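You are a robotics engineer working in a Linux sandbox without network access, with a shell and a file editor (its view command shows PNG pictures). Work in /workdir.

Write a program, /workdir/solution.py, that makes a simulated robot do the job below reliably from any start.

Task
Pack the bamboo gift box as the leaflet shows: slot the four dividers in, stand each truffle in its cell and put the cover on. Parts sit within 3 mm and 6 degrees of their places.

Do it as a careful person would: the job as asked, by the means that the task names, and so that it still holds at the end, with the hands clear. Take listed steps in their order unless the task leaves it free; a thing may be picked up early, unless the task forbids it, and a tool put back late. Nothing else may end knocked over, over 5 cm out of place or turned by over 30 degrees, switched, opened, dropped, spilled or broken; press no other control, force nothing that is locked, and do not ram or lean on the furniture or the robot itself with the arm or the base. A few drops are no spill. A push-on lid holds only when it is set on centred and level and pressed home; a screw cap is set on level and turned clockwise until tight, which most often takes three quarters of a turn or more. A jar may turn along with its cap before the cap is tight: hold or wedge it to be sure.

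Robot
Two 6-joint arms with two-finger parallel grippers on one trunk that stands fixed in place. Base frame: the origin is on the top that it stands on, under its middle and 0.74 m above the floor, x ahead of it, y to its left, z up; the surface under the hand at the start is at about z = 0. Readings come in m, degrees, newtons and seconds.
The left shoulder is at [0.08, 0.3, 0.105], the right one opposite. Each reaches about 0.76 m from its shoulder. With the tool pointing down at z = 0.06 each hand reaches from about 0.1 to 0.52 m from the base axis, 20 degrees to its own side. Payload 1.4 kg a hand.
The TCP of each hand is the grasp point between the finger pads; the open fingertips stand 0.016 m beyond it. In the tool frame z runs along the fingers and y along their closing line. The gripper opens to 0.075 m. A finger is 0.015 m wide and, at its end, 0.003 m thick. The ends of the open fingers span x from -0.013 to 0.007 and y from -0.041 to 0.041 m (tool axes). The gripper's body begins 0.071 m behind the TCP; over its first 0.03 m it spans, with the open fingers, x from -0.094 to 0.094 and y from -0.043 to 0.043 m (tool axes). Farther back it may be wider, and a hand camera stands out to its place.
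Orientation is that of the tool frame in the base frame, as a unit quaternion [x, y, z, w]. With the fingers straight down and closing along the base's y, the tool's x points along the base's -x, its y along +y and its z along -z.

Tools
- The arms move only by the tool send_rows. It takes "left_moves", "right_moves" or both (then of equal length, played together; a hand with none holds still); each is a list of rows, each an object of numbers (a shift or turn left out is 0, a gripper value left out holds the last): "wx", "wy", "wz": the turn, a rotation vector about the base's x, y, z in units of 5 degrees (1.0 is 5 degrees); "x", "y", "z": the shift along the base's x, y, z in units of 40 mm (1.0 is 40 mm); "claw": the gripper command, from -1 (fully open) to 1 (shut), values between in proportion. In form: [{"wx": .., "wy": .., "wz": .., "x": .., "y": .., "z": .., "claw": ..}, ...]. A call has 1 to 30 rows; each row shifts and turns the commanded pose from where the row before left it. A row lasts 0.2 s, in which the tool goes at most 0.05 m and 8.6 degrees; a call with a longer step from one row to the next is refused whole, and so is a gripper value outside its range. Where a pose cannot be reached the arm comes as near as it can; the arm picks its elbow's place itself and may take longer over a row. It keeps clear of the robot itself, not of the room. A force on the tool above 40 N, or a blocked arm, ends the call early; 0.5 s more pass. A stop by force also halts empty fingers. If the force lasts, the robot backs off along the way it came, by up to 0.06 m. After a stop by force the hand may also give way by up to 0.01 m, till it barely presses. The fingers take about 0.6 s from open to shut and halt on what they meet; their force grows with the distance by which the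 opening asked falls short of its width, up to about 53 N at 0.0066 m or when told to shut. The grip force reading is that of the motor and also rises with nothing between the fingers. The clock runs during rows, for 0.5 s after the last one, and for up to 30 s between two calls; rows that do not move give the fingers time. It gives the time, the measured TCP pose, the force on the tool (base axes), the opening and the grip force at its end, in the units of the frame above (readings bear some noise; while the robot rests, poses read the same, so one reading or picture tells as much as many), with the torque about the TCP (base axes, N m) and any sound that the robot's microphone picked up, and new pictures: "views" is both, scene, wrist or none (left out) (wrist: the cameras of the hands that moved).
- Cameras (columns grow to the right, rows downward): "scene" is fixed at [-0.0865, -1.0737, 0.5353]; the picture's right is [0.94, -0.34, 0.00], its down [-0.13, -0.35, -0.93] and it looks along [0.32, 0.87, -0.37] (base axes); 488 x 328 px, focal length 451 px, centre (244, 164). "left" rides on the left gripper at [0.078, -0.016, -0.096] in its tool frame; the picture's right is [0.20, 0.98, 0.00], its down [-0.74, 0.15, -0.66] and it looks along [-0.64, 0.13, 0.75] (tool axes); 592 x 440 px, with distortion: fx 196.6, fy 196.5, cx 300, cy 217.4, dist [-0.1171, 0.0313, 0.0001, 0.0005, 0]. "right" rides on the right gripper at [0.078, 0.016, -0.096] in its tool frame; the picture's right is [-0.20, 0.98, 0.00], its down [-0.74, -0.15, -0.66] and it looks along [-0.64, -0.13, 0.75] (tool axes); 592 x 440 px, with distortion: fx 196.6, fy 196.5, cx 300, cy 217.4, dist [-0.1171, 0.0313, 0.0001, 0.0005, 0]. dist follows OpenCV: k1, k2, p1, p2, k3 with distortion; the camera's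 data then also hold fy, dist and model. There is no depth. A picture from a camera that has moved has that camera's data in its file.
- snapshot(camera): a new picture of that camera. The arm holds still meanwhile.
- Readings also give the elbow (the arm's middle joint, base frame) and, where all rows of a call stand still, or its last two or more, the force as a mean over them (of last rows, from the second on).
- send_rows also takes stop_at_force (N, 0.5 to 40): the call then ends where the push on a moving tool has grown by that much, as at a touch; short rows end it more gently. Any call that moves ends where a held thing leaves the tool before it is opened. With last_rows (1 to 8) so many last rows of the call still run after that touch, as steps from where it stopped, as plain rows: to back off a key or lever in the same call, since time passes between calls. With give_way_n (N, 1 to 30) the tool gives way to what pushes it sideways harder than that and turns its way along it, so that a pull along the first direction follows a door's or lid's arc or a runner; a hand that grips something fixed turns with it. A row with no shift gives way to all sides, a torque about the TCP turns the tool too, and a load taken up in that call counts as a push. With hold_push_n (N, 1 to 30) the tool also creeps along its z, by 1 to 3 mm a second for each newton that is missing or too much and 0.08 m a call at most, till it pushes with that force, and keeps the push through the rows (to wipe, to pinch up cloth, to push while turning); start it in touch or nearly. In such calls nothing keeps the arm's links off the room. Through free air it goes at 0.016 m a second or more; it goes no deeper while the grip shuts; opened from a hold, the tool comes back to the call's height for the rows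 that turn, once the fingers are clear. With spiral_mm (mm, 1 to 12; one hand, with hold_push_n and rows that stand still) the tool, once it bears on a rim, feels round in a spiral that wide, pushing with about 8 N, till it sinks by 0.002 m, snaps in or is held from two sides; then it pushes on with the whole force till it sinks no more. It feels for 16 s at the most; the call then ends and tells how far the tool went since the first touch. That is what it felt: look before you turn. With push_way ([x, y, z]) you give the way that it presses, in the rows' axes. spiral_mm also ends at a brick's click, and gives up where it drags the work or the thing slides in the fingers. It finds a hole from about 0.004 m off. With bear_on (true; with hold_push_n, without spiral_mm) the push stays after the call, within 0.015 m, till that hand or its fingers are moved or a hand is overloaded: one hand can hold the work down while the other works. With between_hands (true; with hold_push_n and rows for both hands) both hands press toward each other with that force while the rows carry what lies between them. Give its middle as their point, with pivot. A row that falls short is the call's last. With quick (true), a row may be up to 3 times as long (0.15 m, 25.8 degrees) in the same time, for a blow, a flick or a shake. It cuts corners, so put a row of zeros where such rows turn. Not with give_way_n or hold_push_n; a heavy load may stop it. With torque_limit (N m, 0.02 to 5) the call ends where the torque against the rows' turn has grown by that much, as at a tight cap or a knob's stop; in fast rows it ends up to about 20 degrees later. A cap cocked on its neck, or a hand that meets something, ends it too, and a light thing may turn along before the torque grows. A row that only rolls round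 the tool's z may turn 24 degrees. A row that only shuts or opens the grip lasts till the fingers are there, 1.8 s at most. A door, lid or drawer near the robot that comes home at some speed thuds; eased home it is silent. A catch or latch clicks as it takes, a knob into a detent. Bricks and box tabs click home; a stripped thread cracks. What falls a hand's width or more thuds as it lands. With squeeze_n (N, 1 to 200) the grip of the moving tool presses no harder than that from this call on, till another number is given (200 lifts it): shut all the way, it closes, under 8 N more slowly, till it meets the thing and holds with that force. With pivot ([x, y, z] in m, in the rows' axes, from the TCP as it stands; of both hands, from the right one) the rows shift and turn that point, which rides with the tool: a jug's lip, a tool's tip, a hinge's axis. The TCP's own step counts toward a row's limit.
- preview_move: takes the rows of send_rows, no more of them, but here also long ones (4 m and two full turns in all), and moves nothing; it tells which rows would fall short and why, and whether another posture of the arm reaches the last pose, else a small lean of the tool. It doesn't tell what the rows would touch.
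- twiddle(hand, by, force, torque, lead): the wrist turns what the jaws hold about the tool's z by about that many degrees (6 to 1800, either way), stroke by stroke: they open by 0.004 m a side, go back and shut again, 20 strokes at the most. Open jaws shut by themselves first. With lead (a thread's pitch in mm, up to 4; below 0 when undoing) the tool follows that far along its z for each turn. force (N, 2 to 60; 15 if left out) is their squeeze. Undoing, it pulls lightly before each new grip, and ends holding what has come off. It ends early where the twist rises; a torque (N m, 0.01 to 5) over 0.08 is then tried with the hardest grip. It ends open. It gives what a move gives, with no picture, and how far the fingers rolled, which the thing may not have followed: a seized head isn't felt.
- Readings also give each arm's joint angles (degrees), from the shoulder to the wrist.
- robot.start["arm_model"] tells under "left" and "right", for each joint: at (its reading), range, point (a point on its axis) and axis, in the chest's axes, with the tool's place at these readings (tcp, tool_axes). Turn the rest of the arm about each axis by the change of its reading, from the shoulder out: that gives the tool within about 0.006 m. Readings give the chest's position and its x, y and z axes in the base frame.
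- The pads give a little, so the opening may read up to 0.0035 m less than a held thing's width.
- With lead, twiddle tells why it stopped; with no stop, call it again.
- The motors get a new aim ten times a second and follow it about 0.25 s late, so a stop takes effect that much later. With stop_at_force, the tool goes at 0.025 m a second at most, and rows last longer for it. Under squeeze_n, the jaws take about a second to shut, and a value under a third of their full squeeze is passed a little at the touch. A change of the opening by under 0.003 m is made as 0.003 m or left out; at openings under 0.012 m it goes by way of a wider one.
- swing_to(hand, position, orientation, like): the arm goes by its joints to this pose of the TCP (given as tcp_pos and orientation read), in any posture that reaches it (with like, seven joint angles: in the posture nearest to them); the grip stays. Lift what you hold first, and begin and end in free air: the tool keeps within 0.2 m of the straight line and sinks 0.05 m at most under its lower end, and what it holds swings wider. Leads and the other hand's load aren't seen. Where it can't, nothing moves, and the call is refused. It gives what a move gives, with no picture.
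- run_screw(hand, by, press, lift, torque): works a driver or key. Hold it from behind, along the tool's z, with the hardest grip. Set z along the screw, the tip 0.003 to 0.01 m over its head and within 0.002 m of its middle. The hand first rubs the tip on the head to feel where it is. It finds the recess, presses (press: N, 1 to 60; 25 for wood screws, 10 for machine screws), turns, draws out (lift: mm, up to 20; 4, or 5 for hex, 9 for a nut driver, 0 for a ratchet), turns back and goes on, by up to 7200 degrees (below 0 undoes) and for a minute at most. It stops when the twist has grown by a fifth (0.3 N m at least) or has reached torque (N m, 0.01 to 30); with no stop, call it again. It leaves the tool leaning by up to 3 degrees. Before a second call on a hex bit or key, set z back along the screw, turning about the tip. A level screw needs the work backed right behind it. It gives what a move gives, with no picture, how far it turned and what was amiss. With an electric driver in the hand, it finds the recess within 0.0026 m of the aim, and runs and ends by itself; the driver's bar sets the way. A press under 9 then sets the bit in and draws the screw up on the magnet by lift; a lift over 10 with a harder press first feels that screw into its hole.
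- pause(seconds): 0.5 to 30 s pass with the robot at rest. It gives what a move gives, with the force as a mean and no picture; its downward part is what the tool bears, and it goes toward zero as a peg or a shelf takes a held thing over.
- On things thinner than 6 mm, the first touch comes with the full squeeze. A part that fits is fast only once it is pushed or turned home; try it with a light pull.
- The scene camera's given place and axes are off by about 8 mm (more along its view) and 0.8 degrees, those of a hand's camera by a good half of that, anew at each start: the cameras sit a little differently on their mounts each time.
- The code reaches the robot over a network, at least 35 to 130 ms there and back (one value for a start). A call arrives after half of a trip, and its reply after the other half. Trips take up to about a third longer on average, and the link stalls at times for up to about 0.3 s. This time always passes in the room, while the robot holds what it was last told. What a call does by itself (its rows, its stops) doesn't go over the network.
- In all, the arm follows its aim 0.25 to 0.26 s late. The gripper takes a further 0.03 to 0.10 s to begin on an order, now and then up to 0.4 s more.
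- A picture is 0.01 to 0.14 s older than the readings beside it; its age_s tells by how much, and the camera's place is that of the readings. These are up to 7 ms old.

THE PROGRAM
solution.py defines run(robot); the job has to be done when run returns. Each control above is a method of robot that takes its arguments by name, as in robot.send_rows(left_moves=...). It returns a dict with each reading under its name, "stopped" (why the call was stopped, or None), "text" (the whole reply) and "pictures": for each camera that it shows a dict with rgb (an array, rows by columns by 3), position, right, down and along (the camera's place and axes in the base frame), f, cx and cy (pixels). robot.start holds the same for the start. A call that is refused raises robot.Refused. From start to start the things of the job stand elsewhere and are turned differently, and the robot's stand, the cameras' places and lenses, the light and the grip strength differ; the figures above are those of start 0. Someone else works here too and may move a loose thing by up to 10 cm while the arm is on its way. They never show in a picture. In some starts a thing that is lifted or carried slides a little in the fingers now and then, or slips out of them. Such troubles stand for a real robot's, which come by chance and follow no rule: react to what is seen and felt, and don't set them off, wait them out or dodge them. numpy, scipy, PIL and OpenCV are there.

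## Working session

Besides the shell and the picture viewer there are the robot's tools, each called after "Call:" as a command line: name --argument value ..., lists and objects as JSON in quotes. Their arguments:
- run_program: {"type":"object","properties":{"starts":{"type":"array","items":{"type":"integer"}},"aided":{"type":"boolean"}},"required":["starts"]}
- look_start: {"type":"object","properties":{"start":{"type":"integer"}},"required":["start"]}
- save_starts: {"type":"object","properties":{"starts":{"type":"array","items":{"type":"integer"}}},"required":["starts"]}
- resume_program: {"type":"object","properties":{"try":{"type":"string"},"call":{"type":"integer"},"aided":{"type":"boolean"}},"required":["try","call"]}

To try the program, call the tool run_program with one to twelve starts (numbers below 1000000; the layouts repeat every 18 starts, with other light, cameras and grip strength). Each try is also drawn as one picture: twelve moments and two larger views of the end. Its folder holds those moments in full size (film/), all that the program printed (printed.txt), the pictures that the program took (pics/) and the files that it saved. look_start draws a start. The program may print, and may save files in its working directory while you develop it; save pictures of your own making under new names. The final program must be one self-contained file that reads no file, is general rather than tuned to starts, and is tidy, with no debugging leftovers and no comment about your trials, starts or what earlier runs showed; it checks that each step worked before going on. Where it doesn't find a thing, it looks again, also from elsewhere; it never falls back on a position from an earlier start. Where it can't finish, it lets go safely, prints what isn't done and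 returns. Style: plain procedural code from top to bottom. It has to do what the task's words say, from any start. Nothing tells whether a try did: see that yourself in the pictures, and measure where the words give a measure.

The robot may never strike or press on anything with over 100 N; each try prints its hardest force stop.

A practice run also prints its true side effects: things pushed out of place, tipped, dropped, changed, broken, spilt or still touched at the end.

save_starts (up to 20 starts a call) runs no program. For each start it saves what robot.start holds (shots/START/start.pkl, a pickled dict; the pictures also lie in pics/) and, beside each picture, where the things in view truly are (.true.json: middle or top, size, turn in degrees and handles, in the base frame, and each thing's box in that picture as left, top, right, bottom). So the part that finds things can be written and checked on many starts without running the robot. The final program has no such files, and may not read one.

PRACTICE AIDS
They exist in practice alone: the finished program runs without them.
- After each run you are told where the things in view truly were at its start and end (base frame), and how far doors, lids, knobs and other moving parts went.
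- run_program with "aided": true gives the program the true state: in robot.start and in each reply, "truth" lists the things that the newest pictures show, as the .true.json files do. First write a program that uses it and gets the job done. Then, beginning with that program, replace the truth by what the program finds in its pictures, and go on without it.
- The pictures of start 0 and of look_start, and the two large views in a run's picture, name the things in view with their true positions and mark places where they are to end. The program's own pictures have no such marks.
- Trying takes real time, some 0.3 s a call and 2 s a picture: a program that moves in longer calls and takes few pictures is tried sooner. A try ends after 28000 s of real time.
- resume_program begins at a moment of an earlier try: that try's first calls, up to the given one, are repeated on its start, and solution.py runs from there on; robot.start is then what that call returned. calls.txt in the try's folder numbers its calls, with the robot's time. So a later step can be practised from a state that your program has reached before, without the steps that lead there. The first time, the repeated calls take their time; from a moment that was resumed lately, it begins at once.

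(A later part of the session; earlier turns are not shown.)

```bash
cd /workdir; awk '/c1026 /{f=1} /c1056 /{f=0} f' runs/029_start3/trace.txt | cut -c1-180 | head -50; grep -E 'see_again|inspect' runs/029_start3/trace.txt | head -64 | cut -c1-110
```

```text
t1102.5 c1026 set_in_cell right x1 to [402.7 -11.1  31.2] miss [ 1.4 -0.4  1.2  0.3  0.2 -0.2] F[-1.6, -0.6, -0.1] w24.8  
   track n23 pic319 sup 0.71 innov [ 0.3 -0.1  0.2 -0.  -0.1 -0. ]
   dot_off (1, 0) hang 1.3 pic319 [1.  0.8] true [-0.8  1.6  3. ] tilt 1
t1103.7 c1028 grip right 31 -> 30.7 force 0.0
   track n23 pic320 sup 0.69 innov [ 0.1  0.1  0.3 -0.  -0.1 -0. ]
   dot_off (1, 0) hang 0.0 pic320 [3.1 3.4] true [3.4 3.4 0. ] tilt 0
t1105.5 c1030 check_cell right x1 to [404.2 -10.   61. ] miss [-1.   0.2 -1.2 -0.1  0.  -0. ] F[-0.5, -0.6, -2.0] w30.7  
   track n23 pic321 sup 0.71 innov [ 1.1  0.6  2.4  0.  -0.3  0.1]
   see_in_cell white pic321 [408.9  -7.7  22. ] d[ 3.1  3.6 -0. ] tilt 0 s1.89
   in_cell (1, 0) pic321 off 4.8 [ 3.4  3.4 -0. ] true [3.4 3.4 0. ] tilt 0
t1107.0 c1032 rise right x1 to [403.6 -10.4  90. ] miss [ 1.3 -0.6  2.1  0.2  0.3 -0.1] F[-6.6, -5.0, -2.5] w30.7  
t1109.2 c1033 swing right x1 to [397.3 -17.5 100. ] miss [-2.   0.  -0.7 -0.3  0.2 -0.1] F[6.7, 4.7, 0.8] w30.7  
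   track n23 pic322 sup 0.74 innov [-1.4  1.2  0.5  0.1 -0.1  0.6]
   inspect white pic322 [408.1  -6.8  22. ] d[-0.8  0.9 -0. ] tilt 0 s2.07
t1112.5 c1037 swing right x1 to [403.8 -14.3  90. ] miss [-7.  -1.3 -1.2 -0.1 -0.3 -0.3] F[3.2, 3.8, 1.2] w30.7  
t1113.3 c1038 grip right 31 -> 30.7 force 0.0
t1118.0 c1043 pick_truffle right x5 to [403.8 -14.3  71.2] miss [-4.7 -2.1 -1.8  0.3 -0.5 -0.2] F[-0.5, -0.8, -1.3] w30.7  
   track n23 pic323 sup 0.77 innov [-0.4 -0.5 -0.6 -0.  -0.3  0.1]
   see_again white pic323 [410.4  -5.1  22. ] d[2.3 1.8 0. ] tilt 0 s1.78
t1123.2 c1049 pick_truffle right x5 to [406.1 -12.5  59.2] miss [-1.5  0.2 -0.7  0.1 -0.2 -0.1] F[-0.8, -1.0, -0.3] w30.7  
   track n23 pic324 sup 0.81 innov [ 0.8 -1.1  0.1  0.1 -0.3 -0.1]
   see_again white pic324 [411.2  -4.   22. ] d[ 0.8  1.1 -0. ] tilt 0 s1.60
t1124.5 c1051 pick_truffle right x1 to [406.9 -11.4  59.2] miss [ 0.5  0.2 -0.1 -0.   0.2 -0. ] F[-5.3, -2.8, -0.7] w30.7  
   track n23 pic325 sup 0.81 innov [ 0.5 -0.3 -0.6  0.  -0.1  0. ]
   see_again white pic325 [410.1  -5.3  22. ] d[-1.1 -1.3  0. ] tilt 0 s1.72
t1130.1 c1057 pick_truffle right x5 to [405.9 -12.7  31.2] miss [-1.1 -1.  -0.1 -0.  -0.4  0.1] F[-6.0, -4.8, 0.2] w30.5  
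   track n23 pic326 sup 0.72 innov [ 0.8  0.2 -0.3  0.  -0.3 -0.1]
   see_again white pic326 None
>>> Starting a step afresh, as a white truffle has moved
t1131.7 c1059 rise right x1 to [404.2 -12.8  90. ] miss [ 3.4  2.2 -2.7 -0.8  1.   0.4] F[0.7, 0.6, -2.5] w30.7  
t1136.8 c1060 swing right x1 to [ 220.8 -491.7  120. ] miss [ 1.  -5.5 -1.7 -0.2  0.8  0.3] F[1.6, -3.0, 0.4] w30.7  
t1138.9 c1061 swing left x1 to [428.3 456.1 130. ] miss [-0.5  2.8  0.8 -0.3 -0.  -0.4] F[-6.8, -3.0, -3.1] w31.5  
t1141.1 c1063 swing left x1 to [451.4 216.6 130. ] miss [-1.5  0.1 -0.3 -0.5 -0.4 -0.3] F[-1.2, -0.1, -1.3] w31.5  
t1143.5 c1065 swing left x1 to [317.2  -6.6 130. ] miss [ 3.7 -0.8  4.7 -0.   1.2  0.2] F[-3.7, 5.1, -2.7] w31.5  
t1145.9 c1067 swing left x1 to [105.1 104.9 130. ] miss [ 1.4  0.1 -0.1  0.1  0.4 -0.8] F[0.8, -4.2, 1.3] w31.5  
t1148.3 c1069 swing left x1 to [225.9 188.  130. ] miss [-2.7 -2.1  0.3  0.3 -0.8  1.2] F[-2.8, 2.4, -2.0] w31.5  
t1150.7 c1071 swing left x1 to [255.  344.8 130. ] miss [-1.5  0.3 -0.2  0.6 -0.4 -0.1] F[-1.2, -0.5, -0.5] w31.5  
t1153.0 c1073 swing left x1 to [220.8 491.3 120. ] miss [ 0.8  0.2 -1.9 -0.  -0.1  0.1] F[-2.6, -2.9, -1.9] w31.5  
t1154.9 c1074 swing right x1 to [ 395.6 -518.1  130. ] miss [ 2.5 -3.2  0.6 -0.2  0.6  0.5] F[-5.4, 3.8, -3.7] w30.7  
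t1156.9 c1076 swing right x1 to [ 459.6 -321.1  130. ] miss [ 0.1  0.4  0.5 -0.1 -0.2  0.8] F[-4.0, -0.4, -1.6] w30.7  
t1158.9 c1078 swing right x1 to [ 416.5 -118.6  130. ] miss [ 2.2  1.7  1.3  0.1  1.  -0.5] F[1.0, -0.3, -0.1] w30.7  
t1160.9 c1080 swing right x1 to [278.   35.3 130. ] miss [ 0.8  3.4  1.  -0.1  0.2  0.1] F[-3.7, -5.6, -2.6] w30.7  
t1163.1 c1082 swing right x1 to [ 134.3 -125.3  130. ] miss [ 5.7  4.1 -2.2 -0.3  0.7  0.6] F[1.7, 3.1, 0.3] w30.7  
t1165.3 c1084 swing right x1 to [ 229.4 -213.9  130. ] miss [-0.8 -1.5 -2.4 -0.1 -0.3 -0.1] F[0.9, 0.0, 0.9] w30.7  
t1167.5 c1086 swing right x1 to [ 245.2 -342.9  130. ] miss [-0.7 -3.9  0.3 -0.3 -0.1 -0.6] F[-2.6, 1.0, -1.8] w30.7  
t1170.0 c1088 swing right x1 to [ 160.8 -461.3  130. ] miss [-2.1 -5.7 -0.5 -0.1 -0.1  0.1] F[0.2, 0.8, -0.3] w30.7  
t1175.1 c1090 swing right x1 to [356.4 -15.  125. ] miss [0.9 5.9 4.  0.5 0.3 0.2] F[-4.9, -5.3, -4.6] w30.7  
   track n23 pic341 sup 0.79 innov [ 1.5 -0.3 -0.1 -0.1 -0.2  0.1]
   track n1 pic339 sup 1.00 innov [-0.8  0.6 -0.2  0.   0.2 -0.1]
   track n1 pic338 sup 1.00 innov [ 0.1 -1.1 -0.2 -0.1  0.1 -0.1]
   inspect white pic67 [ 420.5 -409.8   14. ] d[-0.5 -0.3  0. ] tilt 0 s1.50
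   see_again white pic68 [ 422.7 -410.1   14. ] d[ 2.2 -0.3 -0. ] tilt 0 s1.33
   see_again white pic69 [ 422.7 -409.3   14. ] d[-0.1  0.8  0. ] tilt 0 s1.35
   see_again white pic70 [ 424.  -408.8   14. ] d[ 1.3  0.6 -0. ] tilt 0 s1.68
   inspect dark pic85 [ 340.7 -380.6   13. ] d[-0.4  1.5  0. ] tilt 89 s1.62
   see_again dark pic86 [ 340.9 -381.2   13. ] d[ 0.2 -0.6  0. ] tilt 89 s1.58
   see_again dark pic87 [ 340.8 -382.2   13. ] d[-0.1 -1.   0. ] tilt 89 s1.58
   see_again dark pic88 [ 340.6 -383.    13. ] d[-0.2 -0.8  0. ] tilt 89 s1.59
   see_again dark pic89 [ 340.8 -380.6   13.1] d[0.2 2.3 0.1] tilt 89 s1.56
   inspect dark pic91 [200.2 -58.7  14. ] d[ 0.2 -8.7  0. ] tilt 0 s2.10
   see_again dark pic92 [200.4 -58.1  14. ] d[ 0.2  0.6 -0. ] tilt 0 s2.06
   see_again dark pic93 [200.2 -58.   14. ] d[-0.2  0.1  0. ] tilt 0 s2.05
   see_again dark pic94 [199.9 -57.7  14. ] d[-0.3  0.4  0. ] tilt 0 s1.98
   inspect pink pic106 [ 291.3 -257.1   20. ] d[-2.1  0.6  0. ] tilt 0 s2.10
   inspect dark pic106 [ 292.2 -314.    20. ] d[-1.4  1.2  0. ] tilt 0 s2.09
   see_again dark pic107 [ 292.7 -313.4   20. ] d[ 0.6  0.6 -0. ] tilt 0 s2.06
   see_again dark pic108 [ 292.7 -313.4   20. ] d[-0.1  0.1  0. ] tilt 0 s2.04
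   see_again dark pic109 [ 292.9 -313.4   20. ] d[ 0.3 -0.   0. ] tilt 0 s1.91
   inspect white pic125 [ 169.7 -296.4   14. ] d[-1.1 -0.   0. ] tilt 0 s1.51
   see_again white pic126 [ 170.2 -296.9   14. ] d[ 0.5 -0.4  0. ] tilt 0 s1.13
   see_again white pic127 None
   inspect pink pic143 [ 291.1 -257.5   20. ] d[ 0.5 -0.5 -0. ] tilt 0 s2.10
   inspect dark pic143 [ 296.8 -312.7   20. ] d[1.5 1.4 0. ] tilt 0 s1.90
   see_again pink pic144 [ 291.6 -256.8   20. ] d[0.5 0.7 0. ] tilt 0 s2.10
   see_again pink pic145 [ 291.5 -256.9   20. ] d[-0.1 -0.   0. ] tilt 0 s2.10
   see_again pink pic146 [ 291.6 -256.9   20. ] d[ 0.1 -0.   0. ] tilt 0 s2.05
   inspect dark pic160 [ 481.2 -232.7   14. ] d[2.4 0.6 0. ] tilt 0 s2.02
   see_again dark pic161 [ 481.  -231.4   14. ] d[-0.2  1.3  0. ] tilt 0 s2.06
   see_again dark pic162 [ 481.2 -231.2   14. ] d[0.2 0.2 0. ] tilt 0 s2.05
   see_again dark pic163 [ 481.5 -231.1   14. ] d[0.3 0.1 0. ] tilt 0 s1.97
   inspect white pic203 [ 208.4 -142.4   14. ] d[0.9 0.8 0. ] tilt 0 s1.51
   see_again white pic204 [ 209.  -142.3   14. ] d[0.6 0.1 0. ] tilt 0 s1.54
   see_again white pic205 [ 209.  -142.3   14. ] d[-0. -0.  0.] tilt 0 s1.41
   see_again white pic206 [ 208.  -142.4   14. ] d[-0.9 -0.1  0. ] tilt 0 s1.55
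   inspect white pic214 [133.8  28.2  14. ] d[-0.6  0.6  0. ] tilt 0 s1.36
   inspect dark pic214 [196.6  33.   14. ] d[ 1.1 -2.3  0. ] tilt 0 s2.04
   see_again white pic215 [134.5  28.3  14. ] d[0.6 0.1 0. ] tilt 0 s1.53
   see_again white pic216 [133.6  28.3  14. ] d[-0.9 -0.   0. ] tilt 0 s1.51
   see_again white pic217 [132.9  28.3  14. ] d[-0.6 -0.   0. ] tilt 0 s1.30
   inspect white pic258 [349.9  35.3  22. ] d[-0.2 -1.3  0. ] tilt 0 s2.05
   see_again white pic259 [349.8  35.1  22. ] d[-0.1 -0.2  0. ] tilt 0 s1.94
   see_again white pic260 [349.5  34.9  22. ] d[-0.3 -0.3 -0. ] tilt 0 s1.96
   see_again white pic261 [349.7  35.   22. ] d[0.1 0.1 0. ] tilt 0 s1.58
   inspect dark pic274 [196.4  32.7  14. ] d[-0.2 -0.4 -0. ] tilt 0 s2.09
   see_again dark pic275 [196.3  32.8  14. ] d[-0.1  0.1  0. ] tilt 0 s2.07
   see_again dark pic276 [196.6  33.4  14. ] d[0.3 0.5 0. ] tilt 0 s2.07
   see_again dark pic277 [197.3  34.5  14. ] d[0.7 1.1 0. ] tilt 0 s1.96
   inspect dark pic286 [ 298.4 -312.4   20. ] d[ 0.1 -1.3  0. ] tilt 0 s1.90
   see_again dark pic287 [ 298.6 -312.3   20. ] d[0.2 0.1 0. ] tilt 0 s1.80
   see_again dark pic288 [ 298.4 -312.7   20. ] d[-0.3 -0.4  0. ] tilt 0 s1.78
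   see_again dark pic289 [ 298.5 -312.4   20. ] d[0.2 0.3 0. ] tilt 0 s1.58
   inspect white pic305 [ 171.1 -296.3   14. ] d[-0.9 -0.4  0. ] tilt 0 s1.52
   see_again white pic306 [ 171.9 -297.1   14. ] d[ 0.8 -0.8 -0. ] tilt 0 s1.48
   see_again white pic307 [ 171.6 -297.5   14. ] d[-0.3 -0.4  0. ] tilt 0 s1.47
   see_again white pic308 [ 171.6 -297.9   14. ] d[ 0.  -0.3 -0. ] tilt 0 s1.52
   inspect white pic322 [408.1  -6.8  22. ] d[-0.8  0.9 -0. ] tilt 0 s2.07
   see_again white pic323 [410.4  -5.1  22. ] d[2.3 1.8 0. ] tilt 0 s1.78
   see_again white pic324 [411.2  -4.   22. ] d[ 0.8  1.1 -0. ] tilt 0 s1.60
   see_again white pic325 [410.1  -5.3  22. ] d[-1.1 -1.3  0. ] tilt 0 s1.72
   see_again white pic326 None
   inspect white pic342 [409.8  -7.1  22. ] d[ 0.1  0.  -0. ] tilt 0 s2.07
   see_again white pic343 [412.3  -4.3  22. ] d[ 2.5  2.9 -0. ] tilt 0 s1.73
   see_again white pic344 [410.1  -5.   22. ] d[-2.2 -0.8  0. ] tilt 0 s1.74
   see_again white pic345 [409.7  -5.6  22. ] d[-0.4 -0.5  0. ] tilt 0 s1.75
```

```bash
cd /workdir/dev; wc -l p/*; cat mk; cat p/j_pack.py
```

```text
   83 p/a_geo.py
  220 p/b_arm.py
   85 p/c_pic.py
  149 p/d_track.py
  144 p/e_find.py
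  268 p/f_truffle.py
  195 p/g_go.py
   54 p/h_plan.py
  136 p/i_strip.py
  242 p/j_pack.py
   93 p/k_cover.py
   52 p/m_main.py
 1721 total
#!/bin/sh
cd /workdir/dev; python build.py $(ls p | sed 's/.py//' | grep -v '^z' | paste -sd,) "$@"
# ---------------------------------------------------------------- the truffles

CELLS = {(i, j): KINDS[abs(i) + abs(j)] for i in (-1, 0, 1) for j in (-1, 0, 1)}
WIDE, NARROW = 41 * MM, 31 * MM
CELL_YAWS = np.array([quarter * 90 + extra for quarter in range(4) for extra in (-15, 0, 15)]) * DEG
YAWS = np.arange(0, 360, 15) * DEG
# Where a truffle's middle lies in the tool's frame when it is taken round its waist, and when it is taken by its top.
BY_THE_WAIST, BY_THE_TOP = np.array([[-1.5, 0, 12.5], [-1.5, 0, 21.5]]) * MM


def cell_middle(cell):
    return np.array([cell[0] * PITCH, cell[1] * PITCH, FLOOR + HALF_HEIGHT])


def cell_of(truffle):
    return tuple(int(k) for k in np.round(apply(inv(place_of("box")), truffle["middle"])[:2] / PITCH))


def failures_at(truffle):
    return sum(norm(truffle["middle"] - place) < 20 * MM for place in WORLD["failed"])


def list_truffles(pictures):
    """Notes the truffles that are still to be packed, and the places where the table is bare."""
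    study(pictures, "slate")
    found = [one for one in spot_truffles(pictures) if cell_of(one) not in WORLD["filled"]]
    found.sort(key=lambda one: 0.25 * failures_at(one) - one["score"])
    wanted = [kind for cell, kind in CELLS.items() if cell not in WORLD["filled"]]
    WORLD["loose"] = [one for kind in KINDS for one in [one for one in found if one["kind"] == kind][:wanted.count(kind)]]
    total = count = 0
    for picture in pictures:
        camera = camera_of(picture)
        colours, good, places = from_above(picture, camera, 0, (0.3, 0), 0.3, 10 * MM)
        weight = good / norm(places - camera[:3, 3], axis=-1) ** 4
        total, count = total + weight * (colours.mean(-1) > 0.65) * (np.abs(hues(colours)[0]) < 0.15), count + weight
    WORLD["bare"] = places[cv2.erode(total / (count + 1), np.ones((7, 7)), borderValue=0) > 0.5]


def inspect(truffle):
    """Looks steeply down on a truffle, which shows best how it rests, and renews its place and those of its neighbours."""
    for _ in range(3):
        hand, place = nearer_hand(truffle["middle"]), truffle["middle"]
        look_out(hand, np.clip(radius_of(hand, place) + 0.02, 0.16, 0.44), bearing_of(hand, place), 0.1)
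        picture, truffle["score"] = look_about(hand), 0
        for one in WORLD["loose"]:
            seen = norm(one["middle"] - place) < 0.08 and see_truffle(picture, one["kind"], one["middle"], 20 * MM)
            if seen and seen["score"] > 1.2:
                one.update(seen)
        if truffle["score"]:
            return
        others = [one["middle"] for one in WORLD["loose"] if one is not truffle]
        strays = [one for one in spot_truffles([picture]) if one["kind"] == truffle["kind"] and one["score"] > 1.2
                  and cell_of(one) not in WORLD["filled"] and all(norm(one["middle"] - other) > 25 * MM for other in others)]
        if not strays:
            break
        truffle.update(strays[0])
    raise Trouble("a %s truffle isn't where it was" % truffle["kind"])


def holds(leans, yaws, middle=BY_THE_WAIST):
    """Tool poses in a truffle's frame, for each lean and yaw."""
    return np.array([[pointing((0, 0, 0), yaw, lean) @ shift(*-middle) for yaw in yaws] for lean in leans])


def cell_costs(hand, cell, options):
    poses = place_of("box") @ shift(*cell_middle(cell)) @ options.reshape(-1, 4, 4)
    return awkwardness(hand, poses, from_over, NARROW).reshape(options.shape[:2])


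def plan_pick(truffle, cell):
    """The hand, its pose, its way there and its opening; if it can be, such that the truffle goes straight to its cell."""
    leans = np.array([-32, -24, -12, 0, 8, 16, 24, 30, 36]) * DEG
    if is_lying(truffle["axis"]):
        leans = np.outer([1, -1], tilt_of(truffle["axis"]) - np.array([36, 28, 20, 0]) * DEG).ravel()
    way, width = (from_over, NARROW) if in_box(truffle["middle"]) else (from_behind, WIDE)
    grasps = along(truffle["axis"], truffle["middle"]) @ np.array([holds(leans, YAWS), holds(leans, YAWS, BY_THE_TOP)])
    costs = np.array([awkwardness(hand, grasps.reshape(-1, 4, 4), way, width, truffle) for hand in HANDS])
    onward = np.array([cell_costs(hand, cell, holds(leans, CELL_YAWS)).min(1) for hand in HANDS])
    onward = np.minimum(onward, 8) + 10 * ramp(np.abs(leans), 36 * DEG, 120 * DEG)
    costs = costs.reshape(-1, *grasps.shape[:3]) + onward[:, None, :, None]
    costs[:, 1] += 4
    for _ in range(120):
        at = easiest(costs, "take the %s truffle" % truffle["kind"])
        hand, grasp = HANDS[at[0]], grasps[at[1:]]
        if can_get_to(hand, grasp) and can_get_to(hand, way(grasp)):
            return hand, grasp, way, width
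        costs[at] = np.inf
    raise Trouble("the robot is in its own way at the %s truffle" % truffle["kind"])


def see_again(hand, truffle, reach):
    """Brings a truffle's place up to date by a new picture; tells how far it lies from where it was thought to be."""
    seen = see_truffle(look_about(hand), truffle["kind"], truffle["middle"], reach, truffle["axis"])
    if not seen or seen["score"] < 1.1:
        raise Trouble("a %s truffle has moved" % truffle["kind"])
    moved, truffle["middle"] = seen["middle"] - truffle["middle"], seen["middle"]
    return moved


def take_gently(hand):
    """Shuts the fingers on a truffle from close by and only a little past its width, so that they leave no dent."""
    for width in np.array([24.3, 23.5, 23.5, 22.5, 21.5]) * MM:
        grip(hand, width + 6.7 * MM, squeeze_n=1)
        take(hand, "truffle", (18 * MM, 29 * MM), 1, width)
        if ARMS[hand]["force"] > 1.85:
            break
    check_hold()


def pick_truffle(truffle, cell):
    """Takes the truffle; gives the hand, its lean against the truffle and the truffle's middle in the tool's frame."""
    hand, grasp, way, width = plan_pick(truffle, cell)
    travel(hand, way(way(grasp)))
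    grip(hand, width)
    move(hand, eased(hand, shift(z=12 * MM) @ way(grasp)), 3 * MM, 20 * MM)
    grasp = shift(*see_again(hand, truffle, 20 * MM)) @ grasp
    for step in (way, np.copy):
        for _ in range(3):
            move(hand, step(grasp), MM, 8 * MM)
            grasp = shift(*see_again(hand, truffle, 10 * MM)) @ grasp
            if off_by(hand, step(grasp)) < 2.2 * MM:
                break
    if off_by(hand, grasp) > 5 * MM:
        raise Trouble("the %s hand doesn't get to a truffle" % hand)
    held = inv(tool_pose(hand)) @ along(truffle["axis"], truffle["middle"])
    take_gently(hand)
    move(hand, way(tool_pose(hand)), stride=10 * MM)
    check_hold()
    WORLD["loose"] = [one for one in WORLD["loose"] if one is not truffle]
    return hand, np.arctan2(-held[0, 2], -held[2, 2]), held[:3, 3] * [1, 0, 1]


def dot_off(picture, cell, hang=0.0):
    """How far the dot of a truffle that stands in a cell, or hangs so much higher, is from the cell's middle."""
    top = apply(place_of("box"), cell_middle(cell) + (DOT + hang) * UP)
    patch = patch_at(picture, top)
    dot = dot_in(patch, CELLS[cell], top, 9 * MM)
    if dot is None:
        raise Trouble("the top of a %s truffle isn't to be seen in its cell" % CELLS[cell])
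    return (apply(inv(place_of("box")), at_height(patch, dot, top[2])) - cell_middle(cell))[:2]


def see_in_cell(picture, cell):
    """The truffle in a cell, or None, and how far it is from standing in the cell's middle."""
    middle = apply(place_of("box"), cell_middle(cell))
    seen = see_truffle(picture, CELLS[cell], middle, 12 * MM)
    return seen, norm((seen["middle"] - middle)[:2]) if seen and not is_lying(seen["axis"]) else np.inf


def set_in_cell(hand, options, cell):
    """Stands the truffle in its cell, and shifts it till it stays in the middle when it is let go."""
    goal = shift(*cell_middle(cell)) @ options[easiest(cell_costs(hand, cell, options), "reach the cell")]
    travel(hand, place_of("box") @ goal)
    locate(hand, "box")
    close_in(hand, "box", shift(z=30 * MM) @ goal, 1.5 * MM)
    for tries_left in range(7, -1, -1):
        check_hold()
        close_in(hand, "box", shift(z=4 * MM) @ goal, MM, 6 * MM)
        move(hand, place_of("box") @ shift(z=-2.5 * MM) @ goal, stride=2 * MM)
        picture = locate(hand, "box")
        tool = inv(place_of("box")) @ tool_pose(hand)
        off = dot_off(picture, cell, max(0, (tool - goal)[2, 3] + 1.5 * MM))
        if norm(off) < 1.4 * MM or not tries_left:
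            let_go(hand, NARROW)
            off = dot_off(locate(hand, "box"), cell)
            if not (tries_left and 1.8 * MM < norm(off) < 4.5 * MM):
                break
            take_gently(hand)
            tool = inv(place_of("box")) @ tool_pose(hand)
            goal[2, 3] = tool[2, 3] + 1.5 * MM
        goal[:2, 3] = tool[:2, 3] - off


def check_cell(hand, cell):
    """Draws the hand out of a cell; a truffle that doesn't stand in its middle is noted as loose again."""
    move(hand, from_over(tool_pose(hand)), stride=8 * MM)
    seen, off = see_in_cell(locate(hand, "box"), cell)
    if not seen:
        raise Trouble("a %s truffle isn't to be seen in its cell" % CELLS[cell])
    if off < min(2.1 + 0.25 * failures_at(seen), 2.6) * MM:
        WORLD["filled"].add(cell)
    else:
        WORLD["failed"].append(seen["middle"])
        WORLD["loose"].append(seen)


def set_aside(hand, kind, lean, middle):
    """Sets the truffle on the bare table where both hands can get at it, as nearly upright as the hand can lean."""
    spots = WORLD["bare"] + HALF_HEIGHT * UP
    far = np.maximum(*[radius_of(one, spots) for one in HANDS])
    spots = spots[np.argsort(10 * ramp(far, 0.4, 0.6) + 5 * ramp(room_at(spots), 80 * MM, 25 * MM) + 3 * ramp(spots[:, 0], 0.2, 0.1))]
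    reachable = np.clip(lean, -33 * DEG, 38 * DEG)
    for spot in spots[:200:10]:
        poses = shift(*spot + 5 * MM * ramp(abs(lean - reachable), 0, 20 * DEG) * UP) @ holds([reachable], YAWS, middle)[0]
        costs = awkwardness(hand, poses, from_over, WIDE)
        pose = poses[costs.argmin()]
        if np.isfinite(costs.min()) and can_get_to(hand, pose):
            travel(hand, pose)
            move(hand, from_over(pose), 2 * MM, 20 * MM)
            look_about(hand)
            check_hold()
            move(hand, pose, stride=5 * MM)
            let_go(hand, WIDE)
            move(hand, eased(hand, from_behind(tool_pose(hand))), stride=10 * MM)
            WORLD["loose"].append(dict(kind=kind, middle=spot, axis=UP))
            return
    raise Trouble("there is no room to set a truffle down")


def check_cells():
    """Looks at all the cells with each hand; where neither shows a truffle in place, the cell counts as open again."""
    offs = []
    for hand in HANDS:
        picture = visit(hand, "box")
        offs.append([see_in_cell(picture, cell)[1] for cell in CELLS])
    WORLD["filled"] = {cell for cell, off in zip(CELLS, np.min(offs, 0)) if off < 2.8 * MM}


def put_truffle():
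    """Brings one truffle to its cell, or to a place from which it can get there."""
    if not WORLD["loose"]:
        list_truffles(survey("left") + survey("right") + [visit("right", "box")])
    if not WORLD["loose"]:
        raise Trouble("no more truffles are to be found")
    truffle = min(WORLD["loose"], key=lambda one: (not in_box(one["middle"]), failures_at(one), "score" in one, one["middle"][1]))
    try:
        inspect(truffle)
        cell = min((cell for cell, kind in CELLS.items() if kind == truffle["kind"] and cell not in WORLD["filled"]),
                   key=lambda cell: (cell != cell_of(truffle), radius_of("right", apply(place_of("box"), cell_middle(cell)))))
        hand, lean, middle = pick_truffle(truffle, cell)
        options = holds([lean], CELL_YAWS, middle)
        if cell_costs(hand, cell, options).min() < 9:
            insist(lambda: set_in_cell(hand, options, cell), hand)
            check_cell(hand, cell)
        else:
            set_aside(hand, truffle["kind"], lean, middle)
    except Trouble:
        WORLD["failed"].append(truffle["middle"])
        WORLD["loose"] = []
        raise
    if len(WORLD["filled"]) == len(CELLS):
        check_cells()
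```

```bash
cd /workdir/dev; cat p/a_geo.py p/b_arm.py
```

```text
import cv2
import numpy as np
from scipy.ndimage import gaussian_filter1d, map_coordinates, maximum_filter1d
from scipy.optimize import least_squares
from scipy.spatial.transform import Rotation

inv, norm = np.linalg.inv, np.linalg.norm
HANDS = ("left", "right")
MM, DEG = 0.001, np.pi / 180


class Trouble(Exception):
    """A step that can't be carried through."""


# ---------------------------------------------------------------- poses and cameras

def twist(x):
    """The 4 x 4 pose for a shift and a rotation vector; also for a list of them."""
    x = np.asarray(x, float)
    pose = np.zeros(x.shape[:-1] + (4, 4))
    pose[..., :3, :3] = Rotation.from_rotvec(x[..., 3:]).as_matrix()
    pose[..., :3, 3], pose[..., 3, 3] = x[..., :3], 1
    return pose


def untwist(pose):
    return np.concatenate([pose[..., :3, 3], Rotation.from_matrix(pose[..., :3, :3]).as_rotvec()], -1)


def shift(x=0.0, y=0.0, z=0.0, yaw=0.0):
    return twist([x, y, z, 0, 0, yaw])


def frame(axes, position):
    return twist(np.r_[position, Rotation.from_matrix(np.transpose(axes)).as_rotvec()])


def pointing(position, yaw, lean=0.0):
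    """A tool pose with the fingers down; they lean toward the direction yaw, away from the camera."""
    return shift(*position, yaw) @ twist([0, 0, 0, 0, np.pi - lean, 0])


def apply(pose, points):
    return np.asarray(points) @ pose[:3, :3].T + pose[:3, 3]


def adjoint(pose):
    turn = pose[:3, :3]
    return np.block([[turn, np.cross(pose[:3, 3], turn.T).T], [np.zeros((3, 3)), turn]])


def yaw_of(pose):
    return np.arctan2(pose[1, 0], pose[0, 0])


def wrap(angle, period=2 * np.pi):
    return (angle + period / 2) % period - period / 2


def project(picture, points):
    """Pixels of points that are given in the camera's frame."""
    depth = np.maximum(points[..., 2], MM)
    x, y = points[..., 0] / depth, points[..., 1] / depth
    k1, k2, p1, p2, k3 = picture["dist"]
    r = np.minimum(x * x + y * y, 6)
    gain = 1 + r * (k1 + r * (k2 + r * k3))
    return np.stack([picture["cx"] + picture["f"] * (x * gain + 2 * p1 * x * y + p2 * (r + 2 * x * x)),
                     picture["cy"] + picture["fy"] * (y * gain + 2 * p2 * x * y + p1 * (r + 2 * y * y))], -1)


def rays(picture, pixels):
    """Unit directions through pixels, in the camera's frame."""
    lens = np.array([[picture["f"], 0, picture["cx"]], [0, picture["fy"], picture["cy"]], [0, 0, 1]])
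    flat = cv2.undistortPointsIter(np.reshape(pixels, (-1, 1, 2)).astype(float), lens,
                                   np.array(picture["dist"], float), None, None, (3, 50, 1e-9))[:, 0]
    way = np.c_[flat, np.ones(len(flat))]
    return way / norm(way, axis=1, keepdims=True)


def sample(image, pixels):
    at = np.moveaxis(pixels[..., ::-1], -1, 0)
    return np.stack([map_coordinates(image[..., c], at, order=1, mode="nearest") for c in range(image.shape[2])], -1)
# ---------------------------------------------------------------- arms and their errors
# One Kalman filter holds how each link of each arm truly sits, and where the larger things lie on the table.

JOINTS = [0, 1, 3, 4, 5, 6]
ERRORS = {"left": slice(0, 48), "right": slice(48, 96)}
PLACES = {"box": slice(96, 99), "stand": slice(99, 102), "cover": slice(102, 105), "slate": slice(105, 108)}
SIZE = 108
PLAY = np.r_[[0.6 * MM] * 3, [0.2 * DEG] * 3]
FRICTION = np.array([0.05, 0.1, 0.1, 0.5, 0.3, 0.5]) * DEG
ARMS, WORLD = {}, {}


def tool_reading(reply, hand):
    return twist(np.r_[reply[hand + "_tcp_pos"], Rotation.from_quat(reply[hand + "_orientation"]).as_rotvec()])


def camera_reading(picture):
    return frame([picture["right"], picture["down"], picture["along"]], picture["position"])


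def set_up(robot):
    WORLD.update(robot=robot, state=np.zeros(SIZE), spread=np.eye(SIZE), found=set(), leaflet=leaflet_at(0.42, 0.05, 0),
                 waiting=list(STAND_SLOTS), slotted=0, filled=set(), loose=[], failed=[], taken=None, cover="off")
    for hand in HANDS:
        model, start = robot.start["arm_model"][hand], robot.start
        points = np.add(model["point"], start["chest position"])[JOINTS]
        axes = np.array(model["axis"])[JOINTS]
        mount = inv(tool_reading(start, hand)) @ camera_reading(start["pictures"][hand])
        ARMS[hand] = dict(
            base=points[0], steps=[shift(*step) for step in np.diff(points, axis=0, prepend=0)],
            axes=axes / norm(axes, axis=1, keepdims=True),
            tool=frame(model["tool_axes"], np.add(model["tcp"], start["chest position"]) - points[-1]),
            limits=(np.array(model["range"]) - np.c_[model["at"]])[JOINTS] * DEG,
            mount=mount, eye=mount, angles=np.zeros(6), aim=np.zeros(6), sag=np.zeros(6))
        sigma = np.tile(np.r_[[4 * MM] * 3, [0.02] * 3], (8, 1))
        sigma[0], sigma[3, 4], sigma[5, 5] = np.r_[[12 * MM] * 3, [0.01] * 3], 0.07, 0.05
        sigma[6], sigma[7] = np.r_[[5 * MM] * 3, [0.007] * 3], PLAY
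        WORLD["spread"][ERRORS[hand], ERRORS[hand]] = np.diag(sigma.ravel() ** 2)
    note(robot.start)


def note(reply):
    """Takes over a reply's readings."""
    WORLD["reply"] = reply
    for hand, arm in ARMS.items():
        arm["angles"] = solve(hand, tool_reading(reply, hand), true=False, angles=arm["angles"])[0][0]
        arm["width"], arm["force"] = reply[hand + "_grip_width"], reply[hand + "_gripper_force"]
    return reply


def links(hand, angles=None, true=True):
    """Frames of the six joints, the camera (twice) and the tool: as they truly lie, or as they are read."""
    arm = ARMS[hand]
    angles = arm["angles"] if angles is None else angles
    errors = twist(WORLD["state"][ERRORS[hand]].reshape(8, 6) * true)
    pose, frames = np.tile(np.eye(4), angles.shape[:-1] + (1, 1)), []
    for j in range(6):
        frames.append(pose @ arm["steps"][j] @ errors[j])
        pose = frames[-1] @ twist(angles[..., j, None] * np.r_[0, 0, 0, arm["axes"][j]])
    camera = pose @ arm["tool"] @ arm["mount"] @ errors[6] @ errors[7]
    return frames + [camera, camera, camera @ inv(arm["eye" if true else "mount"])]


def tool_pose(hand):
    return links(hand)[-1]


def solve(hand, goals, true=True, angles=None):
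    """Joint angles for tool poses, and how far each set stays within the joints' ranges (below 0: out of reach)."""
    arm, goals = ARMS[hand], np.reshape(goals, (-1, 4, 4))
    if angles is None:
        angles = np.zeros((len(goals), 6))
        wrist = goals[:, :3, 3] - 0.15 * goals[:, :3, 2] - arm["base"]
        angles[:, 0] = np.arctan2(wrist[:, 1], wrist[:, 0]) * arm["axes"][0, 2]
        angles[:, 5] = wrap(np.arctan2(-goals[:, 0, 1], goals[:, 1, 1]) - angles[:, 0] * arm["axes"][0, 2])
        angles[:, 5] *= arm["axes"][5, 2]
    angles = np.array(angles, ndmin=2)
    for _ in range(30):
        frames = links(hand, angles, true)
        tool = frames[-1]
        miss = np.c_[(goals - tool)[:, :3, 3], untwist(goals @ inv(tool))[:, 3:]]
        if np.abs(miss).max() < 1e-5:
            break
        axes = np.stack([frames[j][:, :3, :3] @ arm["axes"][j] for j in range(6)], 1)
        levers = np.stack([(tool - frames[j])[:, :3, 3] for j in range(6)], 1)
        slope = np.concatenate([np.cross(axes, levers), axes], 2)
        step = np.linalg.solve(slope @ slope.transpose(0, 2, 1) + 1e-5 * np.eye(6), slope @ miss[..., None])[..., 0]
        angles = wrap(angles + step / np.maximum(1, np.abs(step).max(1, keepdims=True) / 0.4))
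    margin = np.minimum(angles - arm["limits"][:, 0], arm["limits"][:, 1] - angles).min(1)
    return angles, np.where(np.abs(miss).max(1) < MM, margin, -1)


def place_of(name):
    x, y, yaw = WORLD["state"][PLACES[name]]
    return shift(x, y, 0, yaw)


def loosen(name, distance, angle):
    """Allows for a thing having been moved."""
    WORLD["spread"][PLACES[name], PLACES[name]] += np.diag([distance, distance, angle]) ** 2


def camera_of(picture):
    return links(picture["hand"], picture["angles"])[7]


def expect(picture, name):
    """A thing's pose as the picture should show it, and how that depends on the filter's state."""
    frames, place = links(picture["hand"], picture["angles"]), place_of(name)
    slope = np.zeros((6, SIZE))
    slope[:, ERRORS[picture["hand"]]] = np.hstack([-adjoint(inv(place) @ link) for link in frames[:8]])
    slope[:, PLACES[name]] = adjoint(shift(yaw=-yaw_of(place)))[:, [0, 1, 5]]
    return inv(frames[7]) @ place, slope


def renew_play(hand):
    """The last of an arm's errors is the play of its joints, which is new after each move."""
    play = slice(ERRORS[hand].stop - 6, ERRORS[hand].stop)
    WORLD["state"][play] = WORLD["spread"][play] = WORLD["spread"][:, play] = 0
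    WORLD["spread"][play, play] = np.diag(PLAY ** 2)


def learn(picture, name, seen, weight):
    """Corrects the filter by a thing's pose as a picture shows it."""
    before, spread = WORLD["state"], WORLD["spread"]
    noise = inv(weight + np.eye(6))
    for _ in range(3):
        expected, slope = expect(picture, name)
        gain = spread @ slope.T @ inv(slope @ spread @ slope.T + noise)
        WORLD["state"] = before + gain @ (untwist(inv(expected) @ seen) + slope @ (WORLD["state"] - before))
    keep = np.eye(SIZE) - gain @ slope
    WORLD["spread"] = keep @ spread @ keep.T + gain @ noise @ gain.T


# ---------------------------------------------------------------- moving

def bearing_of(hand, point):
    x, y = point[:2] - ARMS[hand]["base"][:2]
    return np.arctan2(y, x)


def eased(hand, goal):
    """The pose, leaned outward as far as the arm needs in order to reach it."""
    bearing = bearing_of(hand, goal[:3, 3])
    leans = np.outer(np.arange(0, 50, 3) * DEG, [0, 0, 0, np.sin(bearing), -np.cos(bearing), 0])
    goals = shift(*goal[:3, 3]) @ twist(leans) @ shift(*-goal[:3, 3]) @ goal
    return goals[np.argmax(solve(hand, goals)[1] > 3 * DEG)]


def way_to(hand, start, end, stride):
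    """Tool poses from one posture to another, as they are read; the way curves round the arm's base."""
    poses, base = links(hand, np.linspace(start, end, 41), true=False)[-1], ARMS[hand]["base"]
    x, y, z = (poses[[0, -1], :3, 3] - base).T
    radius, bearing, height = np.linspace(*np.c_[np.hypot(x, y), np.arctan2(y, x), z], 41).T
    places = base + np.c_[radius * np.cos(bearing), radius * np.sin(bearing), height]
    steps = np.c_[norm(np.diff(places, axis=0), axis=1) / stride,
                  norm(untwist(poses[1:] @ inv(poses[:-1]))[:, 3:], axis=1) / (6 * DEG)]
    shares = np.linspace(0, 1, int(40 * steps.max()) + 2)[1:]
    poses = links(hand, start + np.outer(shares, end - start), true=False)[-1]
    poses[:, :3, 3] = np.transpose([np.interp(shares * 40, np.arange(41), column) for column in places.T])
    return poses


def rows_along(poses):
    steps = np.c_[np.diff(poses[:, :3, 3], axis=0) / (40 * MM), untwist(poses[1:] @ inv(poses[:-1]))[:, 3:] / (5 * DEG)]
    return [dict(zip(("x", "y", "z", "wx", "wy", "wz"), map(float, step))) for step in steps]


def send(hand, rows, **options):
    for first in range(0, len(rows), 30):
        reply = note(WORLD["robot"].send_rows(**{hand + "_moves": rows[first:first + 30]}, **options))
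        if reply["stopped"]:
            break
    return reply


def presses(hand):
    return WORLD["reply"][hand + "_wrist_force"][2] > 11


def step_to(hand, goal, stride):
    """One pass toward a true tool pose. Each joint is led on by as much as its friction holds it back."""
    arm = ARMS[hand]
    (end,), (margin,) = solve(hand, goal)
    if margin < 0:
        raise Trouble("a pose is out of the %s arm's reach" % hand)
    lead = arm["sag"] + FRICTION * np.tanh((end - arm["angles"]) / (0.2 * DEG))
    poses = way_to(hand, arm["angles"] + lead, end + lead, stride)
    aim = links(hand, arm["aim"], true=False)[-1]
    if norm(arm["aim"] - arm["angles"] - lead) > 2.2 * DEG:
        poses = np.concatenate([way_to(hand, arm["aim"], arm["angles"] + lead, 20 * MM), poses])
    reply = send(hand, rows_along(np.concatenate([[aim], poses])) + [{"x": 0.0}])
    if reply["stopped"] or "out of reach" in reply["text"]:
        arm["aim"] = arm["angles"] + arm["sag"]
    else:
        arm["aim"] = end + lead
        if not presses(hand):
            arm["sag"] = arm["sag"] + 0.5 * np.clip(end - arm["angles"], -0.5 * DEG, 0.5 * DEG)
    return reply


def off_by(hand, goal):
    """How far the tool is from a pose; a turn counts about as much as it moves the end of a divider."""
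    miss = untwist(inv(tool_pose(hand)) @ goal)
    return max(norm(miss[:2]), abs(miss[2]) / 1.5, 0.06 * norm(miss[3:]))


def move(hand, goal, within=1.0, stride=35 * MM):
    """Moves to a true tool pose, and corrects up to four times till the tool is that near it. False if it is stopped."""
    for _ in range(5):
        stopped = step_to(hand, goal, stride)["stopped"]
        if stopped and "left the tool" not in stopped:
            return False
        if not stopped and (off_by(hand, goal) < within or presses(hand)):
            break
    return True


def grip(hand, width, **options):
    send(hand, [{"claw": float(1 - width / (37.5 * MM))}], **options)
```

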